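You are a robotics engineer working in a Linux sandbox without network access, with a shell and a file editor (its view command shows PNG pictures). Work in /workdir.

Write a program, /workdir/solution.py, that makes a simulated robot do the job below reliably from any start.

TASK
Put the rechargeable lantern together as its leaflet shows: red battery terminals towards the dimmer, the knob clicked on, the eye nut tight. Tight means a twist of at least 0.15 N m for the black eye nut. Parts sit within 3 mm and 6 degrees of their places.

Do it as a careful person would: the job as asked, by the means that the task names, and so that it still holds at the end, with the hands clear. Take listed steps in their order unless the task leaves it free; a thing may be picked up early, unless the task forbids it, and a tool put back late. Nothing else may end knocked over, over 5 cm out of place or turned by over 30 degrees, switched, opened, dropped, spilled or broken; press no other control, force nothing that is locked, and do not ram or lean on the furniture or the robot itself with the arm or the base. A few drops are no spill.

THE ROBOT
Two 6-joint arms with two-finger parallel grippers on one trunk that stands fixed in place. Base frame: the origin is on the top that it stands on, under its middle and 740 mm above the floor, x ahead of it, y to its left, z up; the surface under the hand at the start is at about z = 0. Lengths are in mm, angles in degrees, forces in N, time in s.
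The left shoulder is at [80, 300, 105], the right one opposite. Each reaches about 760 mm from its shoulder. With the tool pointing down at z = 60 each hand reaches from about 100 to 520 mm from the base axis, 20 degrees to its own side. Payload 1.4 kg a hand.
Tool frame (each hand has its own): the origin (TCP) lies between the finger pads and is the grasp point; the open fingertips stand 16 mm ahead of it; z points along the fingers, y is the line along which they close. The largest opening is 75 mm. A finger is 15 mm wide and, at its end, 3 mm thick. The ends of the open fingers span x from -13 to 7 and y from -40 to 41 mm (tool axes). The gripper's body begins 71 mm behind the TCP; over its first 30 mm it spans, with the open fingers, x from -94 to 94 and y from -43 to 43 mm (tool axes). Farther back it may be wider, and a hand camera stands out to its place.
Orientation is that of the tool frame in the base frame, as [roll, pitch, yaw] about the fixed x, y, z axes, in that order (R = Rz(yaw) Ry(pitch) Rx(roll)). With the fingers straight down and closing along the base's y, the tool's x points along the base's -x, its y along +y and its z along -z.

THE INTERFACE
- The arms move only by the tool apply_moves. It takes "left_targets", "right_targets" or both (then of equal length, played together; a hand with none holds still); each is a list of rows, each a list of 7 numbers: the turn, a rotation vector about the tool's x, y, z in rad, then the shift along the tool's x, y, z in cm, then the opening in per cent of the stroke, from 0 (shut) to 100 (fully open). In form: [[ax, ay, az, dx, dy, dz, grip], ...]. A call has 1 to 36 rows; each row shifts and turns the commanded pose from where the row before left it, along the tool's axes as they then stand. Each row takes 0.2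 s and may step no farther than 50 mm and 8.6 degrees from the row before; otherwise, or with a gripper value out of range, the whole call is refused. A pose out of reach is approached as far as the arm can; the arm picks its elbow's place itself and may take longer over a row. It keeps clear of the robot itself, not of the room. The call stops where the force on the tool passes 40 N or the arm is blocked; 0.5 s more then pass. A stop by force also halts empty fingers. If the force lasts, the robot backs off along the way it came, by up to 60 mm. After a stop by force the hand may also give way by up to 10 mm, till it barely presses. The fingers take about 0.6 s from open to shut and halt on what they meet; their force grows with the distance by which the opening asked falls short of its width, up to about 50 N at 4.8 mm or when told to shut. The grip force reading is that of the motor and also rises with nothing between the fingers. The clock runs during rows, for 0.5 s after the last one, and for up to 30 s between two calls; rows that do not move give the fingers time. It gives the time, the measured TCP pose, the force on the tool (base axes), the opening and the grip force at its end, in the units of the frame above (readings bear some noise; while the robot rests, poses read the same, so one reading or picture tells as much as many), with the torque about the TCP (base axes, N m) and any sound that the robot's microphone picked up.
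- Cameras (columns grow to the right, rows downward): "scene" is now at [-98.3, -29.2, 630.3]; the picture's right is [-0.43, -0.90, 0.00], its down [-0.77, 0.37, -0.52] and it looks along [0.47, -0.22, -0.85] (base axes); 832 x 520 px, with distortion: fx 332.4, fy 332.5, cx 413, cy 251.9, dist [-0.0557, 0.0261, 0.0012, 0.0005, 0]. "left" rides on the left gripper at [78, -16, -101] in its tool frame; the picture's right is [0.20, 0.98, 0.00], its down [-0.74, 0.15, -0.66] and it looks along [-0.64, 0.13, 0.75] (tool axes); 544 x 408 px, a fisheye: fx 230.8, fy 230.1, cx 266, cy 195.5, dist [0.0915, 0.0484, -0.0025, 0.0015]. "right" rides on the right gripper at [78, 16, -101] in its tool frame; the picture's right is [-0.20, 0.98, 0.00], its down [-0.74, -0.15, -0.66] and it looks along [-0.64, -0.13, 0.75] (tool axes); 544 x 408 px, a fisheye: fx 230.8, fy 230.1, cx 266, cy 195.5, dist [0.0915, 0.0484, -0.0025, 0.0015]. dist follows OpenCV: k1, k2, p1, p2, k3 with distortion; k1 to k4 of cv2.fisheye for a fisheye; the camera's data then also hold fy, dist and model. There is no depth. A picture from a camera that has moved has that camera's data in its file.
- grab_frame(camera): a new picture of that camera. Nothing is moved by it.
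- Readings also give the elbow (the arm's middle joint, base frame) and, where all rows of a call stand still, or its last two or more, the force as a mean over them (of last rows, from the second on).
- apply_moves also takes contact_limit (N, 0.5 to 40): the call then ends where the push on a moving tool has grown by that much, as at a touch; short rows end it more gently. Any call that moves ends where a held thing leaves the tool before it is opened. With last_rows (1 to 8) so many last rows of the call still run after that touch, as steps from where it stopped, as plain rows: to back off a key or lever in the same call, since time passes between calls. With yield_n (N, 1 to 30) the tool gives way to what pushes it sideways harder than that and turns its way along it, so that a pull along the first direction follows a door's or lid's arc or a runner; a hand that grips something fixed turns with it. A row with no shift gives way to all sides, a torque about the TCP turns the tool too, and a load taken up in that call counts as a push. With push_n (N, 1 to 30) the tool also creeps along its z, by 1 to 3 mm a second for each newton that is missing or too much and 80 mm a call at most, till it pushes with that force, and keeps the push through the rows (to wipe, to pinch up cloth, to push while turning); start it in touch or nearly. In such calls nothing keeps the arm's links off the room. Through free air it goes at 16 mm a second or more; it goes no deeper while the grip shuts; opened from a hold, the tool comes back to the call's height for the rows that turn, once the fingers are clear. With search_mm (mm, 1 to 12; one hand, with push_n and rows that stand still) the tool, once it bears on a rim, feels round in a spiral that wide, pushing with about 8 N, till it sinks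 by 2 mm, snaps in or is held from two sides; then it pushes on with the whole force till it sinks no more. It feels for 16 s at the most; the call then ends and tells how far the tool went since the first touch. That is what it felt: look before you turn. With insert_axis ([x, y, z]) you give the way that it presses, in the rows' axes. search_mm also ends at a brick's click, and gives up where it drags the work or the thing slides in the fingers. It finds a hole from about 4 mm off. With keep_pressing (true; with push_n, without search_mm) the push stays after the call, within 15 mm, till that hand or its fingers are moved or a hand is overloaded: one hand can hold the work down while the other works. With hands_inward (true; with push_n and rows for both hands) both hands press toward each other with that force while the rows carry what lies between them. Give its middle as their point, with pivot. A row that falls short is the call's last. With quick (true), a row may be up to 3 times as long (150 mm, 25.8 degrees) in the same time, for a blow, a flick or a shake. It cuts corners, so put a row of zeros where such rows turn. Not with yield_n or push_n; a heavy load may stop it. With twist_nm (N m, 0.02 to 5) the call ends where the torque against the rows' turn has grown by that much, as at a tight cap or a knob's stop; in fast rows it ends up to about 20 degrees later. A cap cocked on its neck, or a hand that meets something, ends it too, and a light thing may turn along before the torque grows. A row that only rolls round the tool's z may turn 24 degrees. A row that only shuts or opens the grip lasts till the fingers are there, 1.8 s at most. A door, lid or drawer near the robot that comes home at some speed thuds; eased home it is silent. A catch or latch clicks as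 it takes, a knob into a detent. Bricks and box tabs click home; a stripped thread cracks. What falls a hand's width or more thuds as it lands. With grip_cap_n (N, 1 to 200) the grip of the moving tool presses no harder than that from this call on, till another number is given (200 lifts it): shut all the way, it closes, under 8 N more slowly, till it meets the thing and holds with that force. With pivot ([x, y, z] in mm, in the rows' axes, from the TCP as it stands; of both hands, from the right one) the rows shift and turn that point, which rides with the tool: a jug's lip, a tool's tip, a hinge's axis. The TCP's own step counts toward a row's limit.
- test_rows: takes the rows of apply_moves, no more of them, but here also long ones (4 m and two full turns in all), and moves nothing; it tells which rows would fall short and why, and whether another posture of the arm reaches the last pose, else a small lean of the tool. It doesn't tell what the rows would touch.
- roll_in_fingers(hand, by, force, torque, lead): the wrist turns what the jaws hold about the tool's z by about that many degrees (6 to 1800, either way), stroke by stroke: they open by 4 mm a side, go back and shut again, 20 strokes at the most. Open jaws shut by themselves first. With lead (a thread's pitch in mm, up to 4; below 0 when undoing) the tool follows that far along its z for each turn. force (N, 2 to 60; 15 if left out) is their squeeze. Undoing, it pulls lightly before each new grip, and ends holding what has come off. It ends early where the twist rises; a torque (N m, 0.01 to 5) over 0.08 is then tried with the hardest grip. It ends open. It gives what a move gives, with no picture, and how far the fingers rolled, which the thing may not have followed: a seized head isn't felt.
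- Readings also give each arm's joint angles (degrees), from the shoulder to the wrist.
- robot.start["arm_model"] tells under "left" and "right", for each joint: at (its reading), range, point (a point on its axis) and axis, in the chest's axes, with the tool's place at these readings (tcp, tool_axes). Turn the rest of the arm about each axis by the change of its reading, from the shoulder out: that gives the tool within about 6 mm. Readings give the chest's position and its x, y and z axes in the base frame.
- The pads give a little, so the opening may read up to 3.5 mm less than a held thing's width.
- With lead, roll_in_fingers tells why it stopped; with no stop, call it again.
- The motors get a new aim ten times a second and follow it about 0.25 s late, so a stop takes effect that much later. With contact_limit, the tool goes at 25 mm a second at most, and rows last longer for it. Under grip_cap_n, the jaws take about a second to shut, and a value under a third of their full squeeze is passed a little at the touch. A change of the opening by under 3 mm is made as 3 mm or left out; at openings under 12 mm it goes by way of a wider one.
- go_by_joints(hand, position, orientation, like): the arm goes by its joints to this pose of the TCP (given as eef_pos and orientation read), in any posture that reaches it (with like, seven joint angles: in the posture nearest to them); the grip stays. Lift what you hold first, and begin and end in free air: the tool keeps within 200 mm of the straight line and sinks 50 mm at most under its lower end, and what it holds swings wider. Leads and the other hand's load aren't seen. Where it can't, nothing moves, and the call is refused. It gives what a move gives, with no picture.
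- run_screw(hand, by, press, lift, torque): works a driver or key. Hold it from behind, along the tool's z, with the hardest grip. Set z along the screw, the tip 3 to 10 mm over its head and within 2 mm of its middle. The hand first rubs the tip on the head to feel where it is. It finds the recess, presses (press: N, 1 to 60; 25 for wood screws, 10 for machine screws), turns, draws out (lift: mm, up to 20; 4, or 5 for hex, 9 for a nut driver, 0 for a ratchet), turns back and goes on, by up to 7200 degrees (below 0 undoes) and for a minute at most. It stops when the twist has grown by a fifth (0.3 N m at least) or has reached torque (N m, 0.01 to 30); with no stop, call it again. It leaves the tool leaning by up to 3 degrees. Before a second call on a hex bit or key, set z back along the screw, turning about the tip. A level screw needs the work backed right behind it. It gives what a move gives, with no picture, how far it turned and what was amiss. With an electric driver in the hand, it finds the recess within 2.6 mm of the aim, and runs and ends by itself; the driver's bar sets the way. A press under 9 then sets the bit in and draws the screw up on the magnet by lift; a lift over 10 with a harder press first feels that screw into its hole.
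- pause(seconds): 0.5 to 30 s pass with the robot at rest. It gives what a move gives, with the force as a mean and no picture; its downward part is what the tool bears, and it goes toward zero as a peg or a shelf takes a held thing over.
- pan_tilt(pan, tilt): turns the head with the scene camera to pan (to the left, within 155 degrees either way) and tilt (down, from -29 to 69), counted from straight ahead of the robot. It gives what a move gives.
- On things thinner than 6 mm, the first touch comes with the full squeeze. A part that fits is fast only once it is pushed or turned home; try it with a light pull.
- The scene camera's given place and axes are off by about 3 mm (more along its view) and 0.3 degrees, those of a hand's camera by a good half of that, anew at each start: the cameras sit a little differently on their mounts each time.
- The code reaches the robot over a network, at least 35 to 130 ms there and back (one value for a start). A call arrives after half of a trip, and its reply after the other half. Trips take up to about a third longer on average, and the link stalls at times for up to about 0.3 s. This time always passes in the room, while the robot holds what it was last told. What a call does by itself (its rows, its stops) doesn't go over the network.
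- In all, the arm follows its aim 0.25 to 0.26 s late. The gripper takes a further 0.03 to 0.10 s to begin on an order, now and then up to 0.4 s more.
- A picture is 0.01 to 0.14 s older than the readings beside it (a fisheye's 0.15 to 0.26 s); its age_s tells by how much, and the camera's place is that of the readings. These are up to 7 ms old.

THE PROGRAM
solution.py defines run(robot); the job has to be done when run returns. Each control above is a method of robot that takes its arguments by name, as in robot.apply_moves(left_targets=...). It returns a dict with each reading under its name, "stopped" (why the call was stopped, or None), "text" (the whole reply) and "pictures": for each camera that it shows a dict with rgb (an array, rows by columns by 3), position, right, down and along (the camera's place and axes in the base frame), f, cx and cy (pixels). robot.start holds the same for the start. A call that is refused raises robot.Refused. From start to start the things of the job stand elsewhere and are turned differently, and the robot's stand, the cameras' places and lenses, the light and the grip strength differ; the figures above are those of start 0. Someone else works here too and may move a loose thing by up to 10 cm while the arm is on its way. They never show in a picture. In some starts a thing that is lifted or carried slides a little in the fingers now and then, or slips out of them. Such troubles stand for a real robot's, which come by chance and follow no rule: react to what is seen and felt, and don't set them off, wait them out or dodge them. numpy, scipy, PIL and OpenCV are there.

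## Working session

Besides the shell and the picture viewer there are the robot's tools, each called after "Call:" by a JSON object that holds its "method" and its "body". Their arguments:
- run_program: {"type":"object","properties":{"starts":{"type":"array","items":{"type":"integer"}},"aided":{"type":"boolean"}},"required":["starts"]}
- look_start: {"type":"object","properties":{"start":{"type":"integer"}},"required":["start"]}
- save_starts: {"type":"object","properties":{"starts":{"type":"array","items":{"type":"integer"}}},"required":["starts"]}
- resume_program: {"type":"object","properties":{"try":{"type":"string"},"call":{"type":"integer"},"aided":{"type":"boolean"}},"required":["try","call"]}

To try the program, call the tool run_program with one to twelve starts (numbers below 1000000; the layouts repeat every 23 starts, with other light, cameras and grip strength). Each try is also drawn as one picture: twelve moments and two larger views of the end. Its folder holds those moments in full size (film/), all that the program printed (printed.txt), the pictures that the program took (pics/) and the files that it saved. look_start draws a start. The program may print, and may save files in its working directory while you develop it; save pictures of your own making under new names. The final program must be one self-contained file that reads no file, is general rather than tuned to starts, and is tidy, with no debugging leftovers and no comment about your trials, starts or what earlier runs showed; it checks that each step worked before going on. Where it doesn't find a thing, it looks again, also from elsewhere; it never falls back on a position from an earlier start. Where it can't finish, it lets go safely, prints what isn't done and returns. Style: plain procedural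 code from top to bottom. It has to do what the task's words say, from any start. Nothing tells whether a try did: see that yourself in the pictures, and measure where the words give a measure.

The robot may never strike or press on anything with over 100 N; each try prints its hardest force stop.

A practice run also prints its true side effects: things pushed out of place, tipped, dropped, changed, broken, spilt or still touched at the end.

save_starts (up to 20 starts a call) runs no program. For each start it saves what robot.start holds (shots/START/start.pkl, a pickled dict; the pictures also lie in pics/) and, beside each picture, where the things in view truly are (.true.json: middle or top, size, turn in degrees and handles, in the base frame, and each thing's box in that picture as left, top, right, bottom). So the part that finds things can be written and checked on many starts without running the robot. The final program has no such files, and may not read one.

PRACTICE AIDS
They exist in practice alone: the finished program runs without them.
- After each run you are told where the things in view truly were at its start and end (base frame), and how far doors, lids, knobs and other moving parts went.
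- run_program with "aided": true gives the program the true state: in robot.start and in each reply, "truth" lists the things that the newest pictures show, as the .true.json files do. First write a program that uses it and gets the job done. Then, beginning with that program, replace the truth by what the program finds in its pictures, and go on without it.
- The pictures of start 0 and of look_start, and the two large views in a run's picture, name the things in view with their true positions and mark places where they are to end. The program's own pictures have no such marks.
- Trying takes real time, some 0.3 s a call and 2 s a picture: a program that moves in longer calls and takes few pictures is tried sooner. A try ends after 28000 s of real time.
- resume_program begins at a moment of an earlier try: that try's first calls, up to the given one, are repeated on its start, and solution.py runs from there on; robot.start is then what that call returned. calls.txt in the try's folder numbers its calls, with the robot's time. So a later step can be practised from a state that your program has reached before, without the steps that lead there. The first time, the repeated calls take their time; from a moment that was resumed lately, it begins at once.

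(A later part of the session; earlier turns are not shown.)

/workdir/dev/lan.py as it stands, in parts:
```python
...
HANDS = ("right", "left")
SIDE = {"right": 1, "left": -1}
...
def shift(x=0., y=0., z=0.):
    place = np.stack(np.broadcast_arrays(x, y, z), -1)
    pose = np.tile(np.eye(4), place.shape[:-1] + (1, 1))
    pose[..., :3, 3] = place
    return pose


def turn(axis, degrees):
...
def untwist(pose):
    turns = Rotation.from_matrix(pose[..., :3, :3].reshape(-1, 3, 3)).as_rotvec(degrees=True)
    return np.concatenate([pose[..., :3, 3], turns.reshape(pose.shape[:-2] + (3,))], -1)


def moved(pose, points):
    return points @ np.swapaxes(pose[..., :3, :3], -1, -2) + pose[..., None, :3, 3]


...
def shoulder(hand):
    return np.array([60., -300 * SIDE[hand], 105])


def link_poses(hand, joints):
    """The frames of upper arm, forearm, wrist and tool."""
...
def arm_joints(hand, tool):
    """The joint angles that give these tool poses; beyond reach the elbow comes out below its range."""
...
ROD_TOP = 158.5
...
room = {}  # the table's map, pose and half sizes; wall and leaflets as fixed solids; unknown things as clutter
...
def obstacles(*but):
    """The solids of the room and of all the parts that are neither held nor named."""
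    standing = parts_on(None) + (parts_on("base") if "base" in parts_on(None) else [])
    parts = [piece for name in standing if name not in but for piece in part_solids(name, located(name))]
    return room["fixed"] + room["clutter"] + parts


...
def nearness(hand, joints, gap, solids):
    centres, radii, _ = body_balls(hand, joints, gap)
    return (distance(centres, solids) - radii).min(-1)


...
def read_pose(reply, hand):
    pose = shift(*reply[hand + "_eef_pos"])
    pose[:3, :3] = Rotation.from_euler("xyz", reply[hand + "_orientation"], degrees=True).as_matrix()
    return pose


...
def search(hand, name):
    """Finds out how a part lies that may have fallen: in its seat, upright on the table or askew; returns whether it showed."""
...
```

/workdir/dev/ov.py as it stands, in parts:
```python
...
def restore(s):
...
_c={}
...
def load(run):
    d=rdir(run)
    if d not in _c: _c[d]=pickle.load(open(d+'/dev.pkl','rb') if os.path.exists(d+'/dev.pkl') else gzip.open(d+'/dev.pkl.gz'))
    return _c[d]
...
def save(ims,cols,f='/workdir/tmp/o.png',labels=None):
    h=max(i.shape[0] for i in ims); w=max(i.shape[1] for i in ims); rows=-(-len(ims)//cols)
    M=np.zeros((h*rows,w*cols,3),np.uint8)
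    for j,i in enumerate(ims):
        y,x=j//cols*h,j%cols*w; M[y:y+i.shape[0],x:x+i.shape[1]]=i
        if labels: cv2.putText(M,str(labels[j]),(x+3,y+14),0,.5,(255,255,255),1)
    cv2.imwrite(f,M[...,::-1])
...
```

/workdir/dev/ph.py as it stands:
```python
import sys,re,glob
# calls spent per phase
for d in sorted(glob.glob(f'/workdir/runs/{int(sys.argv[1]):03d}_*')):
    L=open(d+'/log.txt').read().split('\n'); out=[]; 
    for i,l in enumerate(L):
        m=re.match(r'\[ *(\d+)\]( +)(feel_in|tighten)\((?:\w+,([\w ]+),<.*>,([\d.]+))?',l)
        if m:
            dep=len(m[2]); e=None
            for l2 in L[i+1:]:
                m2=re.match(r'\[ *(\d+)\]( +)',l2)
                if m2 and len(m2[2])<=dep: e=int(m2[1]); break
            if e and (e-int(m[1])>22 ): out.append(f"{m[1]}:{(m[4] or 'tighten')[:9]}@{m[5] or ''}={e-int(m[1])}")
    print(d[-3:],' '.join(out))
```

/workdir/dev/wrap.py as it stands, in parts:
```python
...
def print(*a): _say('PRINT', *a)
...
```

```bash
cd /workdir/dev && cat /workdir/runs/025_start113/log.txt | cut -c1-200 | head -40; python3 ph.py 25; for s in 115 117 118 119 121 122 110 114 130; do echo "== $s"; grep -E "PRINT|search\(|survey\(" /workdir/runs/025_start$s/log.txt | sed 's/  */ /g' | cut -c1-120 | tail -n +2; done
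```

```text
[   6] PRINT Stopped, as the table does not show. Not done: first battery, second battery, dimmer, deck, knob, reflector, column, globe, hood, nut.
[   6] recover() t=1
[   7]  back_off(right) t=1
[   7] Traceback (most recent call last):
  File "solution.py", line 2504, in run
    try: _main(_Proxy(robot))
         ~~~~~^^^^^^^^^^^^^^^
  File "solution.py", line 2502, in _main
    def _main(robot): _run(robot)
                      ~~~~^^^^^^^
  File "solution.py", line 2399, in run
    withdraw()
    ~~~~~~~~^^
  File "solution.py", line 2377, in withdraw
    recover()
    ~~~~~~~^^
  File "solution.py", line 2450, in g
    try: r = f(*a, **k)
             ~^^^^^^^^^
  File "solution.py", line 2350, in recover
    back_off(hand)
    ~~~~~~~~^^^^^^
  File "solution.py", line 2450, in g
    try: r = f(*a, **k)
             ~^^^^^^^^^
  File "solution.py", line 2241, in back_off
    lift(hand, 5 * np.minimum(*clearance(hand, path, arms[hand]["gap"], obstacles(), *load)).clip(max=12).argmax())
                                                                        ~~~~~~~~~^^
  File "solution.py", line 857, in obstacles
    return room["fixed"] + room["clutter"] + parts
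           ~~~~^^^^^^^^^
KeyError: 'fixed'

109 
110 609:tighten@=247
113 
114 279:first bat@10=50 817:tighten@=247
115 503:tighten@=253
117 573:tighten@=267
118 601:tighten@=244
119 167:dimmer@10=49 223:dimmer@10=45 645:tighten@=294
120 
121 502:tighten@=250
122 517:reflector@14=50 574:reflector@14=50 629:reflector@14=50 685:reflector@14=51 969:tighten@=289
130 554:tighten@=272
== 115
[ 756] PRINT The lantern is together.
== 117
[ 840] PRINT The lantern is together.
== 118
[ 845] PRINT The lantern is together.
== 119
[ 129] search(left,second battery) t=25
[ 281] search(left,dimmer) t=44
[ 939] PRINT The lantern is together.
== 121
[ 174] search(right,dimmer) t=34
[ 752] PRINT The lantern is together.
== 122
[ 248] survey((dimmer,deck,knob,reflector,column,globe)) t=33
[ 737] PRINT Trying again: the reflector does not go into its seat.
[1258] PRINT The lantern is together.
== 110
[ 78] PRINT Trying again: the right hand was stopped: stopped in row 6 (right hand): the held thing left the tool; the c
[ 84] search(right,first battery) t=23
[ 118] search(right,first battery) t=35
[ 277] search(right,dimmer) t=51
[ 856] PRINT The lantern is together.
== 114
[ 46] PRINT Trying again: something is in the right hand's way.
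[ 63] PRINT Trying again: something is in the right hand's way.
[ 80] PRINT Trying again: something is in the right hand's way.
[ 97] PRINT Trying again: the right hand was stopped: stopped in row 3 (right hand): the arm was blocked; the commanded 
[ 114] PRINT Trying again: something is in the right hand's way.
[ 131] PRINT Trying again: something is in the right hand's way.
[ 147] PRINT Trying again: the right hand was stopped: stopped in row 3 (right hand): the arm was blocked; the commanded
[ 165] PRINT Trying again: something is in the right hand's way.
[ 179] PRINT Trying again: the right hand was stopped: stopped in row 3 (right hand): the arm was blocked; the commanded
[ 196] PRINT Trying again: something is in the right hand's way.
[ 213] PRINT Trying again: something is in the right hand's way.
[ 230] PRINT Trying again: something is in the right hand's way.
[ 245] PRINT Trying again: something is in the right hand's way.
[1064] PRINT The lantern is together.
== 130
[ 494] survey((nut)) t=53
[ 826] PRINT The lantern is together.
```

```bash
cd /workdir/dev && ls /workdir/runs/025_start113/pics; python3 - <<'EOF'
import cv2,glob,numpy as np
fs=sorted(glob.glob('/workdir/runs/025_start113/pics/*.png'))
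ims=[cv2.resize(cv2.imread(f),(500,313)) for f in fs[:6]]
cv2.imwrite('/workdir/tmp/o.png',np.vstack([np.hstack(ims[:3]),np.hstack(ims[3:])]))
EOF
```

```text
000_left.json
000_left.png
000_right.json
000_right.png
000_scene.json
000_scene.png
002_scene.json
002_scene.png
004_scene.json
004_scene.png
006_scene.json
006_scene.png
```

View /workdir/tmp/o.png

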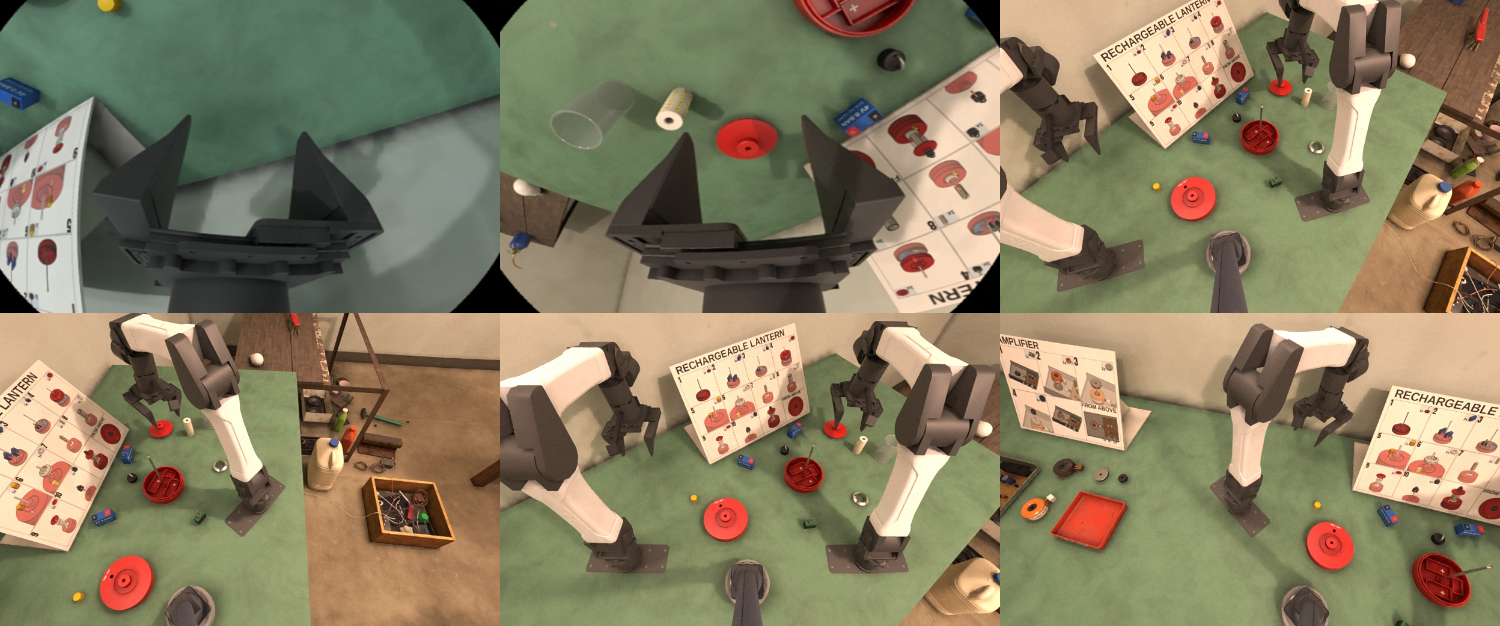

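```bash
cd /workdir/dev && cat > wb.py <<'EOF'
import cv2,glob,numpy as np,re
seen=set(); rows=[]
for f in sorted(glob.glob('/workdir/runs/*/pics/000_*.png')+glob.glob('/workdir/shots/*/pics/000_*.png')):
    key=(re.search(r'(?:start|shots/)(\d+)',f)[1],f[-9:])
    if key in seen: continue
    seen.add(key); im=cv2.imread(f)[::2,::2,::-1].astype(np.float32)
    r,g,b=im.transpose(2,0,1)
    old=(g>r*1.1+3)&(g>b*1.1+3)
    new=(g>1.15*np.sqrt(r*b)+3)&(g>.9*np.maximum(r,b))
    m=np.median(im[new],0); mo=np.median(im[old],0) if old.any() else m*0
    lg=np.log((g+1)/np.sqrt((r+1)*(b+1))); rest=(~new)&(g>60)
    rows.append((key,new.mean(),old.mean(),np.log(m[1]/np.sqrt(m[0]*m[2])),np.log(m[0]/m[2]),np.median(lg[rest]),m[1],abs(m-mo).max()))
a=np.array([r[1:] for r in rows]); print(len(a)); np.set_printoptions(precision=3,suppress=True)
print(np.percentile(a,[0,2,10,50,90,98,100],axis=0))
for r in sorted(rows,key=lambda r:-r[-1])[:6]: print(r[0],np.array(r[1:]))
EOF
python3 wb.py
```

```text
141
[[  0.094   0.      0.213  -0.156   0.004 100.      0.   ]
 [  0.113   0.107   0.228  -0.119   0.014 103.8     0.   ]
 [  0.333   0.327   0.24   -0.043   0.026 109.      0.   ]
 [  0.416   0.413   0.255   0.022   0.053 125.      0.   ]
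 [  0.492   0.492   0.27    0.082   0.077 140.      1.   ]
 [  0.526   0.525   0.278   0.164   0.086 150.      1.2  ]
 [  0.601   0.604   0.281   0.3     0.101 179.     54.   ]]
('113', 'scene.png') [  0.379   0.      0.217   0.3     0.02  140.     54.   ]
('111', '_left.png') [  0.581   0.389   0.229   0.212   0.004 130.      2.   ]
('20', '_left.png') [  0.482   0.561   0.278  -0.112   0.101 141.      2.   ]
('100', '_left.png') [  0.526   0.524   0.256   0.053   0.072 122.      1.   ]
('102', '_left.png') [  0.113   0.11    0.25    0.081   0.065 111.      1.   ]
('103', 'scene.png') [  0.351   0.282   0.225   0.159   0.018 118.      1.   ]
```

```bash
cd /workdir/dev && ./lg 25_114 25 66 | tail -32; echo; ./sm 25_109 | head -50
```

```text
[ 34] -> True errors [-0.7 2.71 -2.8 4.68 1.16 -0.02] [ 0.2 1.08 -0.26 -0.34 0.06 -0.16]
[ 34] plan_base()
[ 34] TRUTH [('tern base', [381.0, -125.0, 79.0], -141.0, 0, [0.0, 159.0])]
[ 37] sight(right,base) -> False m0.27 <373.4,-127.8,0.1,-141>
[ 37] -> True errors [-0.83 1.36 -0.51 3.59 1.46 0.81] [ 0.03 1.16 -0.25 -0.37 -0. -0.19]
[ 37] plan_part(first battery,10)
[ 37] -> (right,(<-0.0,-14.5,33.2,90>,(17,-10,22,(90,270),-4)),None) tilt 15/0
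[ 37] pick(right,first battery,(<-0.0,-14.5,33.2,90>,(17,-10,22,(90,270),-4)))
[ 43] settle(right,<220.6,-198.8,58.2,-150>,2) err [-0.7 -1.18 -0.04] [-0.06 0.36 -0.12]
[ 45] !! the right forearm leant on something, up to 8 N
[ 46] !! the right forearm leant on something, up to 12 N
[ 46] TROUBLE in settle something is in the right hand's way
[ 46] TROUBLE in pick something is in the right hand's way
[ 46] TROUBLE in place_part something is in the right hand's way
[ 46] PRINT Trying again: something is in the right hand's way.
[ 46] recover()
[ 47] !! the right forearm leant on something, up to 10 N
[ 48] !! the right forearm leant on something, up to 6 N
[ 53] -> True errors [-0.69 1.15 -0.11 3.35 1.61 0.97] [ 0.03 1.11 -0.3 -0.39 -0. -0.2 ]
[ 53] plan_part(first battery,10)
[ 53] -> (right,(<-0.0,-14.5,33.2,90>,(17,-10,22,(90,270),-4)),None) tilt 15/0
[ 53] pick(right,first battery,(<-0.0,-14.5,33.2,90>,(17,-10,22,(90,270),-4)))
[ 60] settle(right,<219.6,-199.0,58.2,-150>,2) err [ 0.58 0.63 -1.75] [-0.14 0.08 0.04]
[ 62] !! the right forearm leant on something, up to 10 N
[ 63] !! the right forearm leant on something, up to 12 N
[ 63] TROUBLE in settle something is in the right hand's way
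[ 63] TROUBLE in pick something is in the right hand's way
[ 63] TROUBLE in place_part something is in the right hand's way
[ 63] PRINT Trying again: something is in the right hand's way.
[ 63] recover()
[ 64] !! the right forearm leant on something, up to 11 N
[ 65] !! the right forearm leant on something, up to 6 N

== 25_109
[ 6] survey((base,first battery,second battery,dimmer,deck,knob),((0.4,base,<284.1,-34.7,0.0,0>),(0.8,base,<421.9,-148.1,0.0,0>),(
[ 35] DONE 'tern base', [422.0, -151.0, 79.0], -51.0, 0, [0.0, 159.0]
[ 79]  the first battery cannot be seated as it is held.
[ 81] -> <320.0,-520.0,0.0,-160> lean 0
[ 97] right tilt -5/-0 > -5/0 lean 0 > 0
[ 123] right tilt -35/-0 > -35/0 lean 0 > 0
[ 151] right tilt -25/-0 > -25/0 lean 0 > 0
[ 174] right tilt -55/-0 > -55/0 lean 0 > 0
[ 202] right tilt -55/0 > -55/0 lean 0 > 0
[ 225] right tilt -55/0 > -55/0 lean 0 > 0
[ 248] right tilt -55/0 > -55/0 lean 0 > 0
[ 271] right tilt -55/-0 > -55/0 lean 0 > 0
[ 298] right tilt -40/-0 > -40/0 lean 0 > 0
[ 324] right tilt -55/0 > -55/0 lean 0 > 0
[ 351] right tilt -55/0 > -55/0 lean 0 > 0
[ 382] right tilt -55/0 > -55/0 lean 0 > 0
[ 412] right tilt -55/0 > -55/0 lean 0 > 0
[ 439] right tilt -55/0 > -55/0 lean 0 > 0
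[ 468] right tilt -55/-0 > -55/0 lean 0 > 0
[ 492] right tilt -55/0 > -55/0 lean 0 > 0
[ 517] PRINT Stopped, as there were too many mishaps. Not done: first battery, second battery, dimmer, deck, knob, reflector, colu
```

```bash
cd /workdir/dev && cat > el.py <<'EOF'
from ov import *
import ov
np.set_printoptions(precision=0,suppress=True,linewidth=200)
for d in sorted(glob.glob('/workdir/runs/02[0-9]_*')):
    if not os.path.exists(d+'/dev.pkl.gz'): continue
    D=load(d); rows=[];lean=[]
    for n,k,kw,c in D['calls']:
        for h in HANDS:
            if h+'_targets' in kw and h+'_eef_pos' in c:
                q=arm_joints(h,read_pose(c,h)); t=[l for l in c['text'].split('\n') if 'leant' in l]
                (lean if t else rows).append((q[2]+D['end']['arms'][h]['errors'][2],n,h,q,t))
    if rows:
        m=max(rows,key=lambda r:r[0]); print(d[-12:],f'max elbow {m[0]:.0f}',m[1:4],len(lean),[(r[1],r[3],r[4][0][4:]) for r in lean[:2]])
    ov._c.clear()
EOF
python3 el.py | sed 's/array//g; s/  */ /g' | cut -c1-260; ./lg 25_109 35 125 | cut -c1-190 | head -60
```

```text
022_start100 max elbow 150 (935, 'right', ([ 7., -32., 150., 48., 114., -117.])) 0 []
022_start101 max elbow 149 (271, 'right', ([-38., -23., 149., 15., 92., 7.])) 0 []
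022_start102 max elbow 128 (133, 'left', ([123., -20., 128., 72., 87., -39.])) 0 []
022_start103 max elbow 147 (33, 'right', ([ 4., -38., 147., 20., 59., -23.])) 0 []
022_start104 max elbow 141 (139, 'right', ([ 74., -23., 140., 25., 134., 48.])) 0 []
022_start105 max elbow 144 (396, 'right', ([-55., -28., 144., 22., 48., -43.])) 0 []
022_start106 max elbow 146 (602, 'right', ([ 82., -22., 146., 52., 117., -108.])) 0 []
022_start107 max elbow 145 (115, 'right', ([ 43., -10., 146., 4., 121., 35.])) 0 []
022_start108 max elbow 148 (948, 'right', ([ -6., -34., 147., 56., 107., 61.])) 0 []
022_start111 max elbow 152 (34, 'right', ([ 26., -42., 152., 27., 51., -32.])) 0 []
022_start112 max elbow 150 (256, 'right', ([-37., -31., 150., 21., 85., -7.])) 0 []
/022_start47 max elbow 148 (253, 'right', ([ 19., -21., 147., 17., 69., -26.])) 0 []
023_start104 max elbow 160 (78, 'right', ([ 73., -47., 159., 16., 100., -79.])) 0 []
023_start108 max elbow 156 (202, 'right', ([ 41., 0., 156., -39., 146., -66.])) 0 []
023_start112 max elbow 152 (176, 'left', ([-116., 4., 152., -34., 25., 61.])) 0 []
/023_start47 max elbow 156 (302, 'right', ([ 25., 5., 156., -48., 142., -69.])) 0 []
024_start103 max elbow 156 (724, 'right', ([-41., -15., 156., -22., 99., 8.])) 0 []
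024_start108 max elbow 148 (248, 'left', ([-31., -35., 147., 25., 54., -34.])) 0 []
024_start111 max elbow 153 (768, 'left', ([ 28., -39., 153., 12., 74., -6.])) 0 []
/024_start47 max elbow 150 (823, 'right', ([ 29., -49., 150., 25., 113., 17.])) 0 []
025_start109 max elbow 135 (243, 'right', ([-21., 3., 136., 13., 141., 56.])) 0 []
025_start110 max elbow 130 (113, 'right', ([-66., 3., 131., 21., 49., -57.])) 2 [(10, ([-15., 23., 76., 81., 90., 0.]), 'left forearm leant on something, up to 20 N'), (12, ([-120., -15., 91., 79., 89., -0.]), 'left forearm leant on something, up to 8 N')]
025_start113 max elbow 74 (7, 'right', ([ 1., 25., 74., 82., 90., 1.])) 0 []
025_start114 max elbow 147 (741, 'right', ([ 1., -34., 147., 50., 104., 49.])) 50 [(45, ([ 33., 7., 118., 60., 88., 1.]), 'right forearm leant on something, up to 8 N'), (46, ([ 33., 7., 118., 60., 88., 1.]), 'right forearm leant on something, up to 12 N')]
025_start115 max elbow 158 (93, 'right', ([-15., -19., 158., 39., 48., 96.])) 0 []
025_start117 max elbow 148 (33, 'right', ([ 42., -42., 148., 25., 123., 31.])) 0 []
025_start118 max elbow 150 (33, 'right', ([ -0., -44., 150., 21., 66., -23.])) 0 []
025_start119 max elbow 136 (33, 'left', ([ 30., -15., 135., 9., 65., -28.])) 0 []
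025_start120 max elbow 153 (203, 'left', ([130., -34., 153., 26., 98., 10.])) 5 [(604, ([ 44., 9., 124., 44., 58., 97.]), 'right forearm leant on something, up to 7 N'), (605, ([ 44., 9., 124., 44., 58., 97.]), 'right forearm leant on something, up to 8 N')]
025_start121 max elbow 146 (424, 'right', ([-45., -30., 146., 61., 110., 79.])) 0 []
025_start122 max elbow 148 (327, 'right', ([-10., -20., 148., 12., 83., -8.])) 0 []
025_start130 max elbow 148 (65, 'right', ([ 58., -32., 148., 19., 123., 33.])) 0 []
[ 35] -> True errors [ 0.47 0.43 -0.71 -0.71 -0.63 -1.43] [ 2.62 -2.08 -4.39 -0.08 -0.15 0.04]
[ 35] plan_base()
[ 35] TRUTH [('tern base', [422.0, -151.0, 79.0], -51.0, 0, [0.0, 159.0])]
[ 38] -> True errors [ 0.47 0.41 -0.77 -0.74 -0.66 -1.49] [ 2.71 -2.13 -4.36 -0.08 -0.18 0.04]
[ 38] plan_part(first battery,10)
[ 38] -> (right,(<0.0,1.1,33.6,-90>,(17,0,22,(90,270),0)),<300.0,-500.0,0.0,-160>) tilt -5/0
[ 38] pick(right,first battery,(<0.0,1.1,33.6,-90>,(17,0,22,(90,270),0)))
[ 42] sight(right,nut) -> False m0.22 <484.2,-414.7,0.0,0>
[ 43] settle(right,<300.1,-316.7,58.6,-150>,2) err [ 1.16 -0.23 0.58] [-0.22 0.18 -0.1 ]
[ 44] sight(right,nut) -> False m0.28 <484.4,-414.8,0.0,0>
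[ 45] settle(right,<300.1,-316.8,33.6,-150>,1.1) err [-0.08 0.01 -0.26] [-0.15 0.29 -0.24]
[ 46] refine(right,first battery,6) -> True q0.87 s2 <299.1,-317.4,-0.0,-60>
[ 47] set_gap(right,0){'grip_cap_n': 200} gap 21.4 force 56.7
[ 49] check_hold(right,first battery) -> right q0.86 s1 d[ 0.07 0.01 0.03 0.46 -0.18 -0.17] held [ 3.27 -0.07 32.76] mid [ 297.63 -317.01 70.72] yaw -60 tilt 0.3 TRUE [29
[ 49] put_down(right,first battery,<300.0,-500.0,0.0,-160>)
[ 52] check_hold(right,first battery) -> right q0.84 s0 d[ 0.07 0.04 -0.02 0.09 -0.04 -0.2 ] held [ 3.24 -0.14 32.79] mid [ 298.52 -501.29 74.76] yaw -160 tilt 0.4 TRUE [
[ 56] settle(right,<300.3,-500.9,38.9,110>,1.5) err [-1.58 0.62 -1.5 ] [ 0.16 0.32 -0.13]
[ 57] let_go(right)
[ 60] -> False 
[ 63] -> True errors [ 0.49 0.41 -0.82 -0.63 -0.65 -1.39] [ 2.74 -2.06 -4.44 -0.08 -0.15 0.04]
[ 63] plan_part(first battery,24)
[ 63] -> (right,(<4.5,-0.0,37.2,180>,(21,0,50,(0,180),-2)),None) tilt 15/0
[ 63] pick(right,first battery,(<4.5,-0.0,37.2,180>,(21,0,50,(0,180),-2)))
[ 69] settle(right,<297.2,-502.9,62.2,20>,2) err [0.2 0.07 0.01] [-0.1 -0. 0.15]
[ 71] settle(right,<297.4,-502.9,37.2,20>,1.1) err [ 0.1 -0.66 0.09] [ 0.07 0.04 -0.01]
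[ 72] refine(right,first battery,6) -> True q0.91 s9 <301.7,-501.3,0.0,-160>
[ 73] set_gap(right,0){'grip_cap_n': 200} gap 49.2 force 56.4
[ 75] check_hold(right,first battery) -> right q0.78 s2 d[-0.88 0.26 0.19 0.29 0.14 0.03] held [-4.67 0.26 36.3 ] mid [ 300.24 -497.37 65.53] yaw -160 tilt 1.0 TRUE [292.
[ 75] mount(right,first battery)
[ 78] check_hold(right,first battery) -> right q0.94 s1 d[-0.08 0.13 0.24 0.24 0.01 0.03] held [-4.52 0.38 36.08] mid [ 387.22 -170.74 68.88] yaw -78 tilt 0.8 TRUE [382.0
[ 79] TROUBLE in approach_seat the first battery cannot be seated as it is held
[ 79] TROUBLE in seat the first battery cannot be seated as it is held
[ 79] TROUBLE in mount the first battery cannot be seated as it is held
[ 79] TROUBLE in place_part the first battery cannot be seated as it is held
[ 79] PRINT Trying again: the first battery cannot be seated as it is held.
[ 79] recover()
[ 81] plan_rest(right,first battery)
[ 81] -> <320.0,-520.0,0.0,-160> lean 0
[ 81] put_down(right,first battery,<320.0,-520.0,0.0,-160>)
[ 84] check_hold(right,first battery) -> right q0.77 s0 d[-0.07 0.01 0.09 0.04 0.07 0.01] held [-4.44 0.42 35.99] mid [ 319.88 -520.28 73.34] yaw -160 tilt 0.5 TRUE [310.
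[ 88] settle(right,<315.2,-521.6,41.9,20>,1.5) err [ 1.62 -0.85 -1.05] [-0.24 0.19 -0.08]
[ 89] let_go(right)
[ 97] -> True errors [ 0.44 0.44 -0.86 -0.68 -0.72 -1.45] [ 2.65 -2.01 -4.47 -0.06 -0.12 0.05]
[ 97] plan_part(first battery,24)
[ 97] plan_righting(first battery)
[ 97] -> (right,(<0.0,1.1,20.1,-90>,(17,0,22,(90,270),0)),<320.0,-520.0,0.0,120>) tilt -5/-0 > -5/0 lean 0 > 0
[ 97] -> (right,(<0.0,1.1,20.1,-90>,(17,0,22,(90,270),0)),<320.0,-520.0,0.0,120>) tilt -5/0
[ 97] pick(right,first battery,(<0.0,1.1,20.1,-90>,(17,0,22,(90,270),0)))
[ 102] settle(right,<320.6,-521.7,45.1,110>,2) err [-0.52 0.44 -0.56] [ 0. -0.05 -0.27]
[ 104] settle(right,<320.5,-521.6,20.1,110>,1.1) err [ 0.29 -0.32 0.41] [-0.06 0.04 -0.17]
[ 105] refine(right,first battery,6) -> True q0.82 s4 <320.2,-520.5,0.0,-160>
[ 106] set_gap(right,0){'grip_cap_n': 200} gap 21.4 force 56.6
[ 108] check_hold(right,first battery) -> right q0.76 s1 d[-0.05 0.47 0.24 0.2 -0.1 -0.31] held [ 3.07 0.05 19.21] mid [ 318.08 -519.4 64.24] yaw -160 tilt 1.1 TRUE [311.
[ 108] put_down(right,first battery,<320.0,-520.0,0.0,120>)
[ 111] check_hold(right,first battery) -> right q0.76 s2 d[ 0.06 0.18 -0.04 0.49 -0.11 -0.11] held [ 2.89 -0.02 19.27] mid [ 322.29 -521.28 73.48] yaw 120 tilt 0.7 TRUE [
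[ 115] settle(right,<318.7,-520.7,25.4,30>,1.5) err [1.59 0.46 2.2 ] [-0.45 0.43 -0.16]
[ 117] let_go(right)
[ 120] -> False 
[ 123] -> True errors [ 0.38 0.45 -0.9 -0.61 -0.75 -1.47] [ 2.63 -2.03 -4.45 -0.05 -0.08 0.06]
[ 123] plan_part(first battery,38)
```

```bash
cd /workdir/dev && cat > el2.py <<'EOF'
from ov import *
import ov
np.set_printoptions(precision=0,suppress=True,linewidth=200)
import matplotlib; matplotlib.use('Agg') if False else None
EOF
cat > el2.py <<'EOF'
from ov import *
import ov
np.set_printoptions(precision=0,suppress=True,linewidth=200)
A=[]
for d in sorted(glob.glob('/workdir/runs/02[0-9]_*')):
    if not os.path.exists(d+'/dev.pkl.gz'): continue
    D=load(d); last=None
    for n,k,kw,c in D['calls']:
        if 'state' in c: st=c['state']
        for h in HANDS:
            if h+'_targets' in kw and h+'_eef_pos' in c:
                e=D['end']['arms'][h]['errors']; q=arm_joints(h,read_pose(c,h))+e[:6]; t=[l for l in c['text'].split('\n') if 'leant' in l]
                up,fo,wr,T=link_poses(h,q); cam=moved(T,np.array([[84,SIDE[h]*17,-108.]]))
                sh=moved(inv(shift(*shoulder(h))@turn(Z,SIDE[h]*q[0])),cam)[0]*[1,SIDE[h],1]
                A.append([bool(t),*sh,*moved(inv(up),cam)[0]*[1,SIDE[h],1]])
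                if t and (last is None or abs(q-last).max()>2):
                    last=q; restore(st)
                    print(d[-3:],n,q,'cam',cam[0],'sh',sh,'upper',np.array(A[-1][4:]),'near things %.0f'%nearness(h,q,40,obstacles(*[p for p in things if 'batt' in p or p=='knob'])),t[0][-10:],c['stopped'] is not None)
    ov._c.clear()
A=np.array(A); np.save('/workdir/tmp/cam.npy',A)
F=A[A[:,0]==0]; r=norm(F[:,1:4]-[20,0,0],axis=1)
print(F[np.argsort(r)[:200:12],1:])
EOF
python3 el2.py | head -50; ./lg 25_110 1 14; grep -h -B1 -A12 "leant" /workdir/runs/025_start110/calls.txt | head -5; python3 - <<'EOF'
import sys; sys.path.insert(0,'/workdir/dev')
from ov import *
for c in load('25_110')['calls']:
    if c[0] in (10,): print(c[3]['text'][:900])
EOF
```

```text
[ 6] survey((base,first battery,second battery,dimmer,deck,knob),((0.4,base,<349.2,-110.4,0.0,0>),(0.9,base,<458.1,-256.0,0.0,0>),(0.4,base,<325.5,-397.5,0.0,0>),(0.2,bas
[ 10] !! the left forearm leant on something, up to 20 N
[ 10] !! stopped in row 10 (left hand): the arm was blocked; the commanded pose is now the measured one
[ 10] TROUBLE in travel the left hand was stopped: stopped in row 10 (left hand): the arm was blocked; the commanded pose is now the measured one
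[ 12] !! the left forearm leant on something, up to 8 N
time: 17.7
left_eef_pos: [380.4, 387.9, 131.1]
left_orientation: [179.9, 0.8, -164.7]
left_ft_force: [3.7, 0.2, 1.3]
left_torque: [0.03, 0.08, 0.02]
left_finger_gap: 75.1
left_grasp_force: 0.1
left_joint angles: [-15.3, 22.6, 0.0, 75.8, 80.7, 90.1, 0.0]
left_elbow: [177.0, 332.1, 348.8]
right_eef_pos: [-108.3, -591.9, 222.8]
right_orientation: [179.8, 19.5, 60.1]
right_ft_force: [0.4, 0.3, -0.6]
right_torque: [0.02, -0.04, 0.02]
right_finger_gap: 75.1
right_grasp_force: 0.0
right_joint angles: [-120.1, 10.1, 0.0, 70.5, 79.9, 89.7, -0.2]
right_elbow: [26.9, -357.0, 365.2]
left joints allow a turn about the tool's z of: [120.0, -120.0]
the left forearm leant on something, up to 20 N
chest position: [-0.0, -0.0, 104.9]
chest axes: [[1.0, 0.0001, 0.0], [-0.0001, 1.0, 0.0], [0.0, 0.0, 1.0]]
head pan, tilt: [50.0, 56.1]
stops so far: 1
stopped in row 10 (left hand): the arm was blocked; the coTraceback (most recent call last):
  File "/workdir/dev/el2.py", line 18, in <module>
    print(d[-3:],n,q,'cam',cam[0],'sh',sh,'upper',np.array(A[-1][4:]),'near things %.0f'%nearness(h,q,40,obstacles(*[p for p in things if 'batt' in p or p=='knob'])),t[0][-10:],c['stopped'] is not None)
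                                                                                                         ~~~~~~~~~^^^^^^^^^^^^^^^^^^^^^^^^^^^^^^^^^^^^^^^^^^^^^^^^^^
  File "/workdir/dev/lan.py", line 857, in obstacles
    return room["fixed"] + room["clutter"] + parts
           ~~~~^^^^^^^^^
KeyError: 'fixed'
```

```bash
cd /workdir/dev && sed -i "s/last=q; restore(st)/last=q; restore(st if 'fixed' in st['room'] else D['snaps'][0][2])/" el2.py && python3 el2.py | head -50; python3 - <<'EOF'
import cv2,glob,numpy as np
fs=sorted(glob.glob('/workdir/runs/025_start110/pics/*.png'))
ims=[cv2.resize(cv2.imread(f),(640,400)) for f in [fs[0],fs[2],fs[4],fs[5]]]
cv2.imwrite('/workdir/tmp/o.png',np.vstack([np.hstack(ims[:2]),np.hstack(ims[2:])]))
import sys; sys.path.insert(0,'/workdir/dev')
from ov import *
D=load('25_110'); restore(D['snaps'][0][2]); print(room['half'],untwist(room['table']).round(),[untwist(p).round() for p in room['leaflets']], D['start']['left_eef_pos'], D['start']['left_joint angles'])
EOF
```

```text
110 10 [-15.  23.  76.  81.  90.   0.] cam [302. 349. 238.] sh [247.  17. 133.] upper [158.  17. 210.] near things 41 up to 20 N True
110 12 [-120.  -15.   91.   79.   89.   -0.] cam [ 17. 407. 303.] sh [114.  17. 198.] upper [143.  17. 166.] near things 55  up to 8 N False
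114 45 [ 32.   8. 119.  64.  89.   2.] cam [ 167. -208.  162.] sh [140.  22.  57.] upper [110.  22.  73.] near things 44  up to 8 N False
114 48 [ 31.   7. 116.  71.  89.   2.] cam [ 163. -212.  188.] sh [134.  22.  83.] upper [103.  22.  96.] near things 54  up to 6 N False
114 62 [ 31.   8. 119.  64.  89.   2.] cam [ 167. -208.  163.] sh [139.  22.  58.] upper [110.  22.  73.] near things 43 up to 10 N False
114 65 [ 31.   7. 116.  71.  89.   2.] cam [ 164. -212.  187.] sh [135.  22.  82.] upper [103.  22.  96.] near things 52  up to 6 N False
114 79 [ 32.   8. 119.  64.  89.   2.] cam [ 168. -207.  162.] sh [140.  23.  57.] upper [111.  23.  73.] near things 42 up to 12 N False
114 82 [ 31.   7. 116.  71.  89.   2.] cam [ 163. -212.  188.] sh [134.  21.  83.] upper [103.  21.  96.] near things 52  up to 6 N False
114 113 [ 31.   7. 119.  64.  89.   2.] cam [ 169. -209.  163.] sh [140.  22.  58.] upper [111.  22.  73.] near things 41 up to 10 N False
114 116 [ 31.   6. 117.  70.  89.   2.] cam [ 162. -213.  184.] sh [132.  22.  79.] upper [103.  22.  91.] near things 52  up to 7 N False
114 130 [ 31.   8. 119.  64.  89.   2.] cam [ 168. -208.  162.] sh [140.  22.  57.] upper [111.  22.  73.] near things 42 up to 11 N False
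114 133 [ 31.   6. 116.  72.  89.   2.] cam [ 162. -214.  190.] sh [132.  21.  85.] upper [102.  21.  97.] near things 54  up to 6 N False
114 164 [ 32.   8. 119.  64.  89.   2.] cam [ 168. -208.  161.] sh [140.  22.  56.] upper [111.  22.  72.] near things 41 up to 13 N False
114 167 [ 31.   7. 116.  71.  90.   2.] cam [ 164. -212.  188.] sh [134.  22.  83.] upper [104.  22.  96.] near things 51  up to 6 N False
114 195 [ 31.   8. 119.  64.  89.   2.] cam [ 169. -209.  161.] sh [140.  22.  56.] upper [111.  22.  72.] near things 41 up to 12 N False
114 198 [ 31.   6. 116.  71.  89.   2.] cam [ 164. -212.  189.] sh [135.  22.  84.] upper [104.  22.  97.] near things 50  up to 5 N False
114 212 [ 31.   7. 119.  63.  89.   2.] cam [ 168. -209.  162.] sh [139.  23.  57.] upper [111.  23.  71.] near things 41 up to 12 N False
114 215 [ 31.   6. 117.  70.  90.   2.] cam [ 161. -214.  185.] sh [131.  22.  80.] upper [102.  22.  91.] near things 54  up to 7 N False
114 229 [ 31.   8. 119.  63.  89.   2.] cam [ 168. -208.  160.] sh [140.  23.  55.] upper [112.  23.  71.] near things 41 up to 13 N False
114 232 [ 31.   6. 117.  70.  89.   2.] cam [ 162. -213.  185.] sh [132.  22.  80.] upper [103.  22.  92.] near things 52  up to 7 N False
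114 244 [ 31.   7. 119.  63.  90.   2.] cam [ 169. -209.  162.] sh [140.  22.  57.] upper [112.  22.  72.] near things 40 up to 13 N False
114 247 [ 31.   6. 117.  70.  90.   2.] cam [ 160. -214.  186.] sh [130.  22.  81.] upper [101.  22.  91.] near things 55  up to 8 N False
114 262 [ 31.  10. 121.  66.  89.   2.] cam [ 161. -213.  161.] sh [131.  23.  56.] upper [100.  23.  74.] near things 42  up to 5 N False
120 604 [ 45.  10. 124.  42.  60.  96.] cam [185.  24. 182.] sh [318. 138.  77.] upper [281. 138. 126.] near things 0  up to 7 N False
120 609 [ 45.   5. 117.  57.  60.  97.] cam [185.  21. 228.] sh [316. 137. 123.] upper [284. 137. 149.] near things 42  up to 6 N False
[[ 85.   7.  36.  69.   7.  25.]
 [ 91. -38. -11.  72. -38.  -4.]
 [ 59. -71.  31.  49. -71.  13.]
 [ 57. -71.  54.  57. -71.  32.]
 [115.  -8. -25.  54.  -8. -82.]
 [118.   4. -16.  81.   4. -57.]
 [119.  13. -11.  83.  13. -55.]
 [119.  11. -18.  82.  11. -59.]
 [121.  10. -15.  85.  10. -57.]
 [ 87.  -2.  87.  86.  -2.  68.]
 [ 90. -30.  82.  88. -30.  62.]
 [133.   7. -21.  74.   7. -87.]
 [117. -64. -14.  98. -64.  -9.]
 [120. -64.  -8. 100. -64.  -5.]
 [139.  18.   8. 110.  18. -46.]
 [135.  18. -37.  91.  18. -80.]
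 [140. -19. -29. 100. -19. -71.]]
[1017.67  415.48] [178. 189.   0.   0.   0. -59.] [array([621.,  34.,   0.,   0.,   0., -59.]), array([ 21., 963.,   0.,   0.,   0., -59.])] [398.3, 295.0, 113.8] [0.6, 24.8, 0.0, 76.8, 78.5, 89.6, 0.5]
```

View /workdir/tmp/o.png

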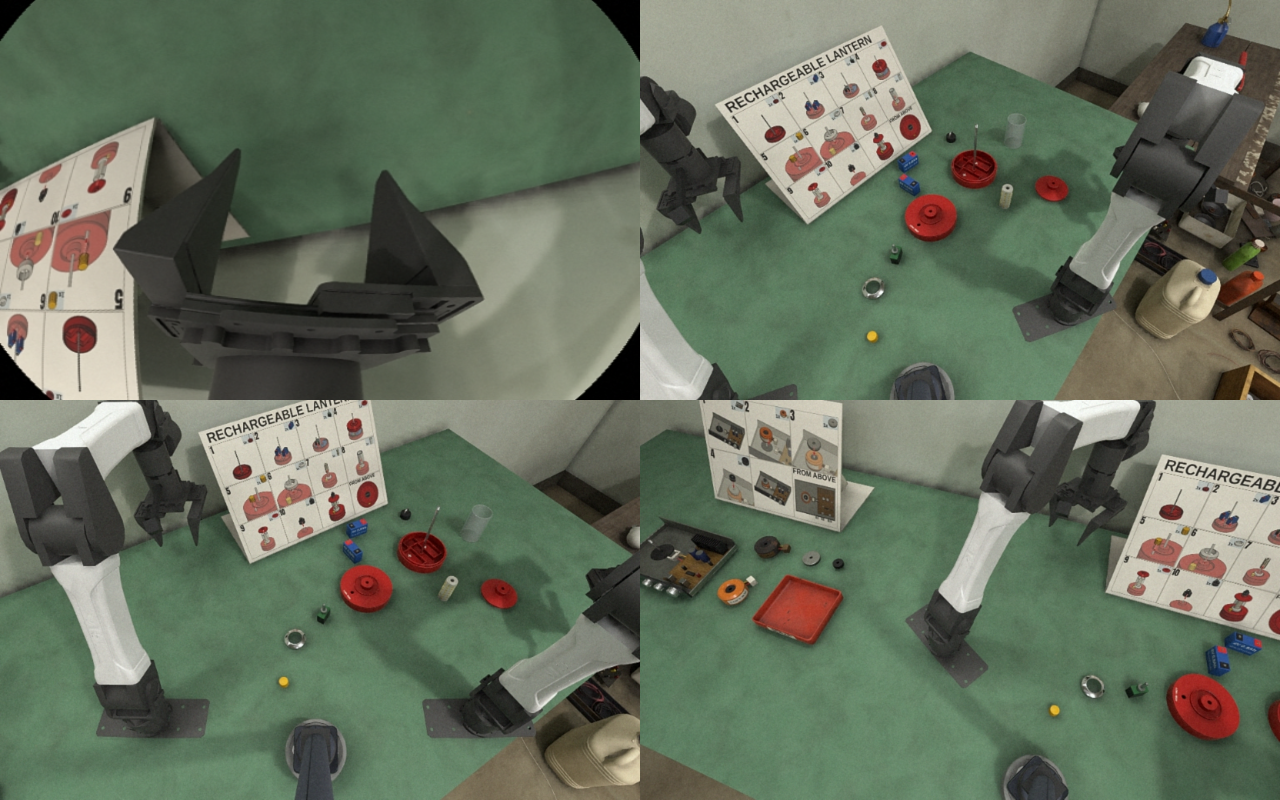

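```bash
cd /workdir/dev && cat > el3.py <<'EOF'
from ov import *
import ov
np.set_printoptions(precision=0,suppress=True,linewidth=200)
A=[];W=[]
for d in sorted(glob.glob('/workdir/runs/02[0-9]_*')):
    if not os.path.exists(d+'/dev.pkl.gz'): continue
    D=load(d); last=None
    if not D['snaps']: continue
    st=D['snaps'][0][2]
    for n,k,kw,c in D['calls']:
        if 'state' in c and 'base' in c['state']['things'] and 'fixed' in c['state']['room']: st=c['state']
        for h in HANDS:
            if h+'_targets' in kw and h+'_eef_pos' in c and not st['things']['base']['on']:
                e=st['arms'][h]['errors']; q=arm_joints(h,read_pose(c,h))+e[:6]+e[6:12]; t=[l for l in c['text'].split('\n') if 'leant' in l]
                up,fo,wr,T=link_poses(h,q); rod=moved(st['things']['base']['pose'],np.array([[0,0,ROD_TOP]]))
                f,w=moved(inv(fo),rod)[0],moved(inv(wr),rod)[0]
                A.append([bool(t),*f,*w])
                tb=st['room']['table']; gap=st['room']['half'][1]-(inv(tb)@wr)[1,3]; nw=wr[:3,:3].T@tb[:3,1]
                W.append([bool(t),gap,*nw*100,*fo[:3,:3].T@tb[:3,1]*100,int(d.split('start')[1]),n])
                if t and (last is None or abs(q-last).max()>2) and (n<100 or n>250):
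                    last=q; print(d[-3:],n,q,'rod in fore',f,'wrist',w,'wall',np.array(W[-1][1:8]))
    ov._c.clear()
A=np.array(A); F=A[A[:,0]==0]; print(F[np.argsort(norm(F[:,4:]-[-70,0,60],axis=1))[:60:5],1:])
W=np.array(W); print(W[np.argsort(W[:,1])[:40:4]])
EOF
python3 el3.py; python3 - <<'EOF'
import cv2,glob,numpy as np
ims=[]
for r,k,box in (('025_start110',4,(130,0,330,220)),('025_start110',5,(520,0,720,220)),('025_start113',4,(60,30,260,250)),('025_start113',4,(560,0,760,220))):
    f=sorted(glob.glob(f'/workdir/runs/{r}/pics/*.png'))[k]; im=cv2.imread(f)[box[1]:box[3],box[0]:box[2]]
    ims.append(cv2.resize(np.uint8((im*2.).clip(0,255)),None,fx=2,fy=2,interpolation=cv2.INTER_CUBIC))
cv2.imwrite('/workdir/tmp/o.png',np.hstack(ims))
EOF
```

```text
110 10 [-15.  23.  76.  81.  90.   0.] rod in fore [ 172. -643.  138.] wrist [ 143. -643.  212.] wall [101. -96.  27.   1. -14.  27.  95.]
110 12 [-120.  -15.   91.   79.   89.   -0.] rod in fore [  40.  -59. -661.] wrist [908. -59. -79.] wall [ 459.   -1. -100.    0.    0. -100.    1.]
114 45 [ 32.   9. 118.  64.  89.   2.] rod in fore [-10. -21. 361.] wrist [-81. -21.  96.] wall [415. -98.   0. -18. -60.   0.  80.]
114 48 [ 32.   8. 115.  71.  90.   1.] rod in fore [ 11. -19. 365.] wrist [-90. -19. 106.] wall [414. -97.   1. -24. -54.   1.  84.]
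114 62 [ 32.   8. 118.  64.  90.   2.] rod in fore [-10. -19. 361.] wrist [-82. -19.  97.] wall [417. -98.   1. -18. -60.   1.  80.]
114 65 [ 31.   8. 115.  71.  90.   2.] rod in fore [ 11. -17. 365.] wrist [-90. -17. 106.] wall [415. -97.   1. -24. -55.   1.  84.]
114 79 [ 32.   9. 118.  63.  89.   2.] rod in fore [-10. -21. 361.] wrist [-81. -21.  96.] wall [416. -98.   0. -18. -60.   0.  80.]
114 82 [ 32.   7. 116.  71.  90.   2.] rod in fore [ 13. -19. 367.] wrist [-91. -19. 109.] wall [417. -97.   0. -23. -54.   0.  84.]
114 262 [ 32.  10. 121.  65.  90.   2.] rod in fore [-30. -17. 353.] wrist [-86. -17.  73.] wall [417. -96.   1. -27. -65.   1.  76.]
120 604 [ 45.  10. 124.  42.  60.  96.] rod in fore [-67. -18. 372.] wrist [-91. -18.  90.] wall [449. -98.  18.   8. -68.  18.  72.]
120 609 [ 45.   5. 117.  57.  60.  97.] rod in fore [ -2. -16. 398.] wrist [-96. -16. 132.] wall [451. -98.  18.   2. -52.  18.  83.]
[[-28. -19. 352. -84. -19.  74.]
 [-26.  17. 372. -87.  17.  98.]
 [-25.  17. 371. -86.  17.  99.]
 [  1. -20. 362. -89. -20.  97.]
 [  1. -18. 365. -93. -18.  96.]
 [  3. -19. 362. -89. -19.  99.]
 [  5. -19. 362. -90. -19.  99.]
 [  5. -18. 363. -90. -18. 100.]
 [  7. -21. 362. -89. -21. 102.]
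 [ 10. -19. 362. -90. -19. 103.]
 [  9. -18. 367. -94. -18. 104.]
 [-18. -43. 365. -93. -43.  85.]]
[[   0.   69.  -87.  -30.  -39.  -53.  -30.   79.  130.  490.]
 [   0.  107.  -97.   -9.  -22.  -42.   -9.   90.  130.  487.]
 [   0.  147.  -74.   53.   41.   35.   53.   77.  120.  234.]
 [   0.  158.  -39.  -90.   18.   11.  -90.   41.  120.   10.]
 [   0.  171.  -46.   87.   15.   10.   87.   48.  120.  160.]
 [   0.  176.  -46.  -87.   17.    9.  -87.   48.  130.  829.]
 [   0.  177.  -45.  -88.   17.    8.  -88.   48.  130.   51.]
 [   0.  179.  -46.  -87.   17.    9.  -87.   48.  107.   42.]
 [   0.  180.  -45.  -88.   16.    9.  -88.   47.  107. 1049.]
 [   0.  181.  -45.  -88.   16.    8.  -88.   48.  107.  100.]]
```

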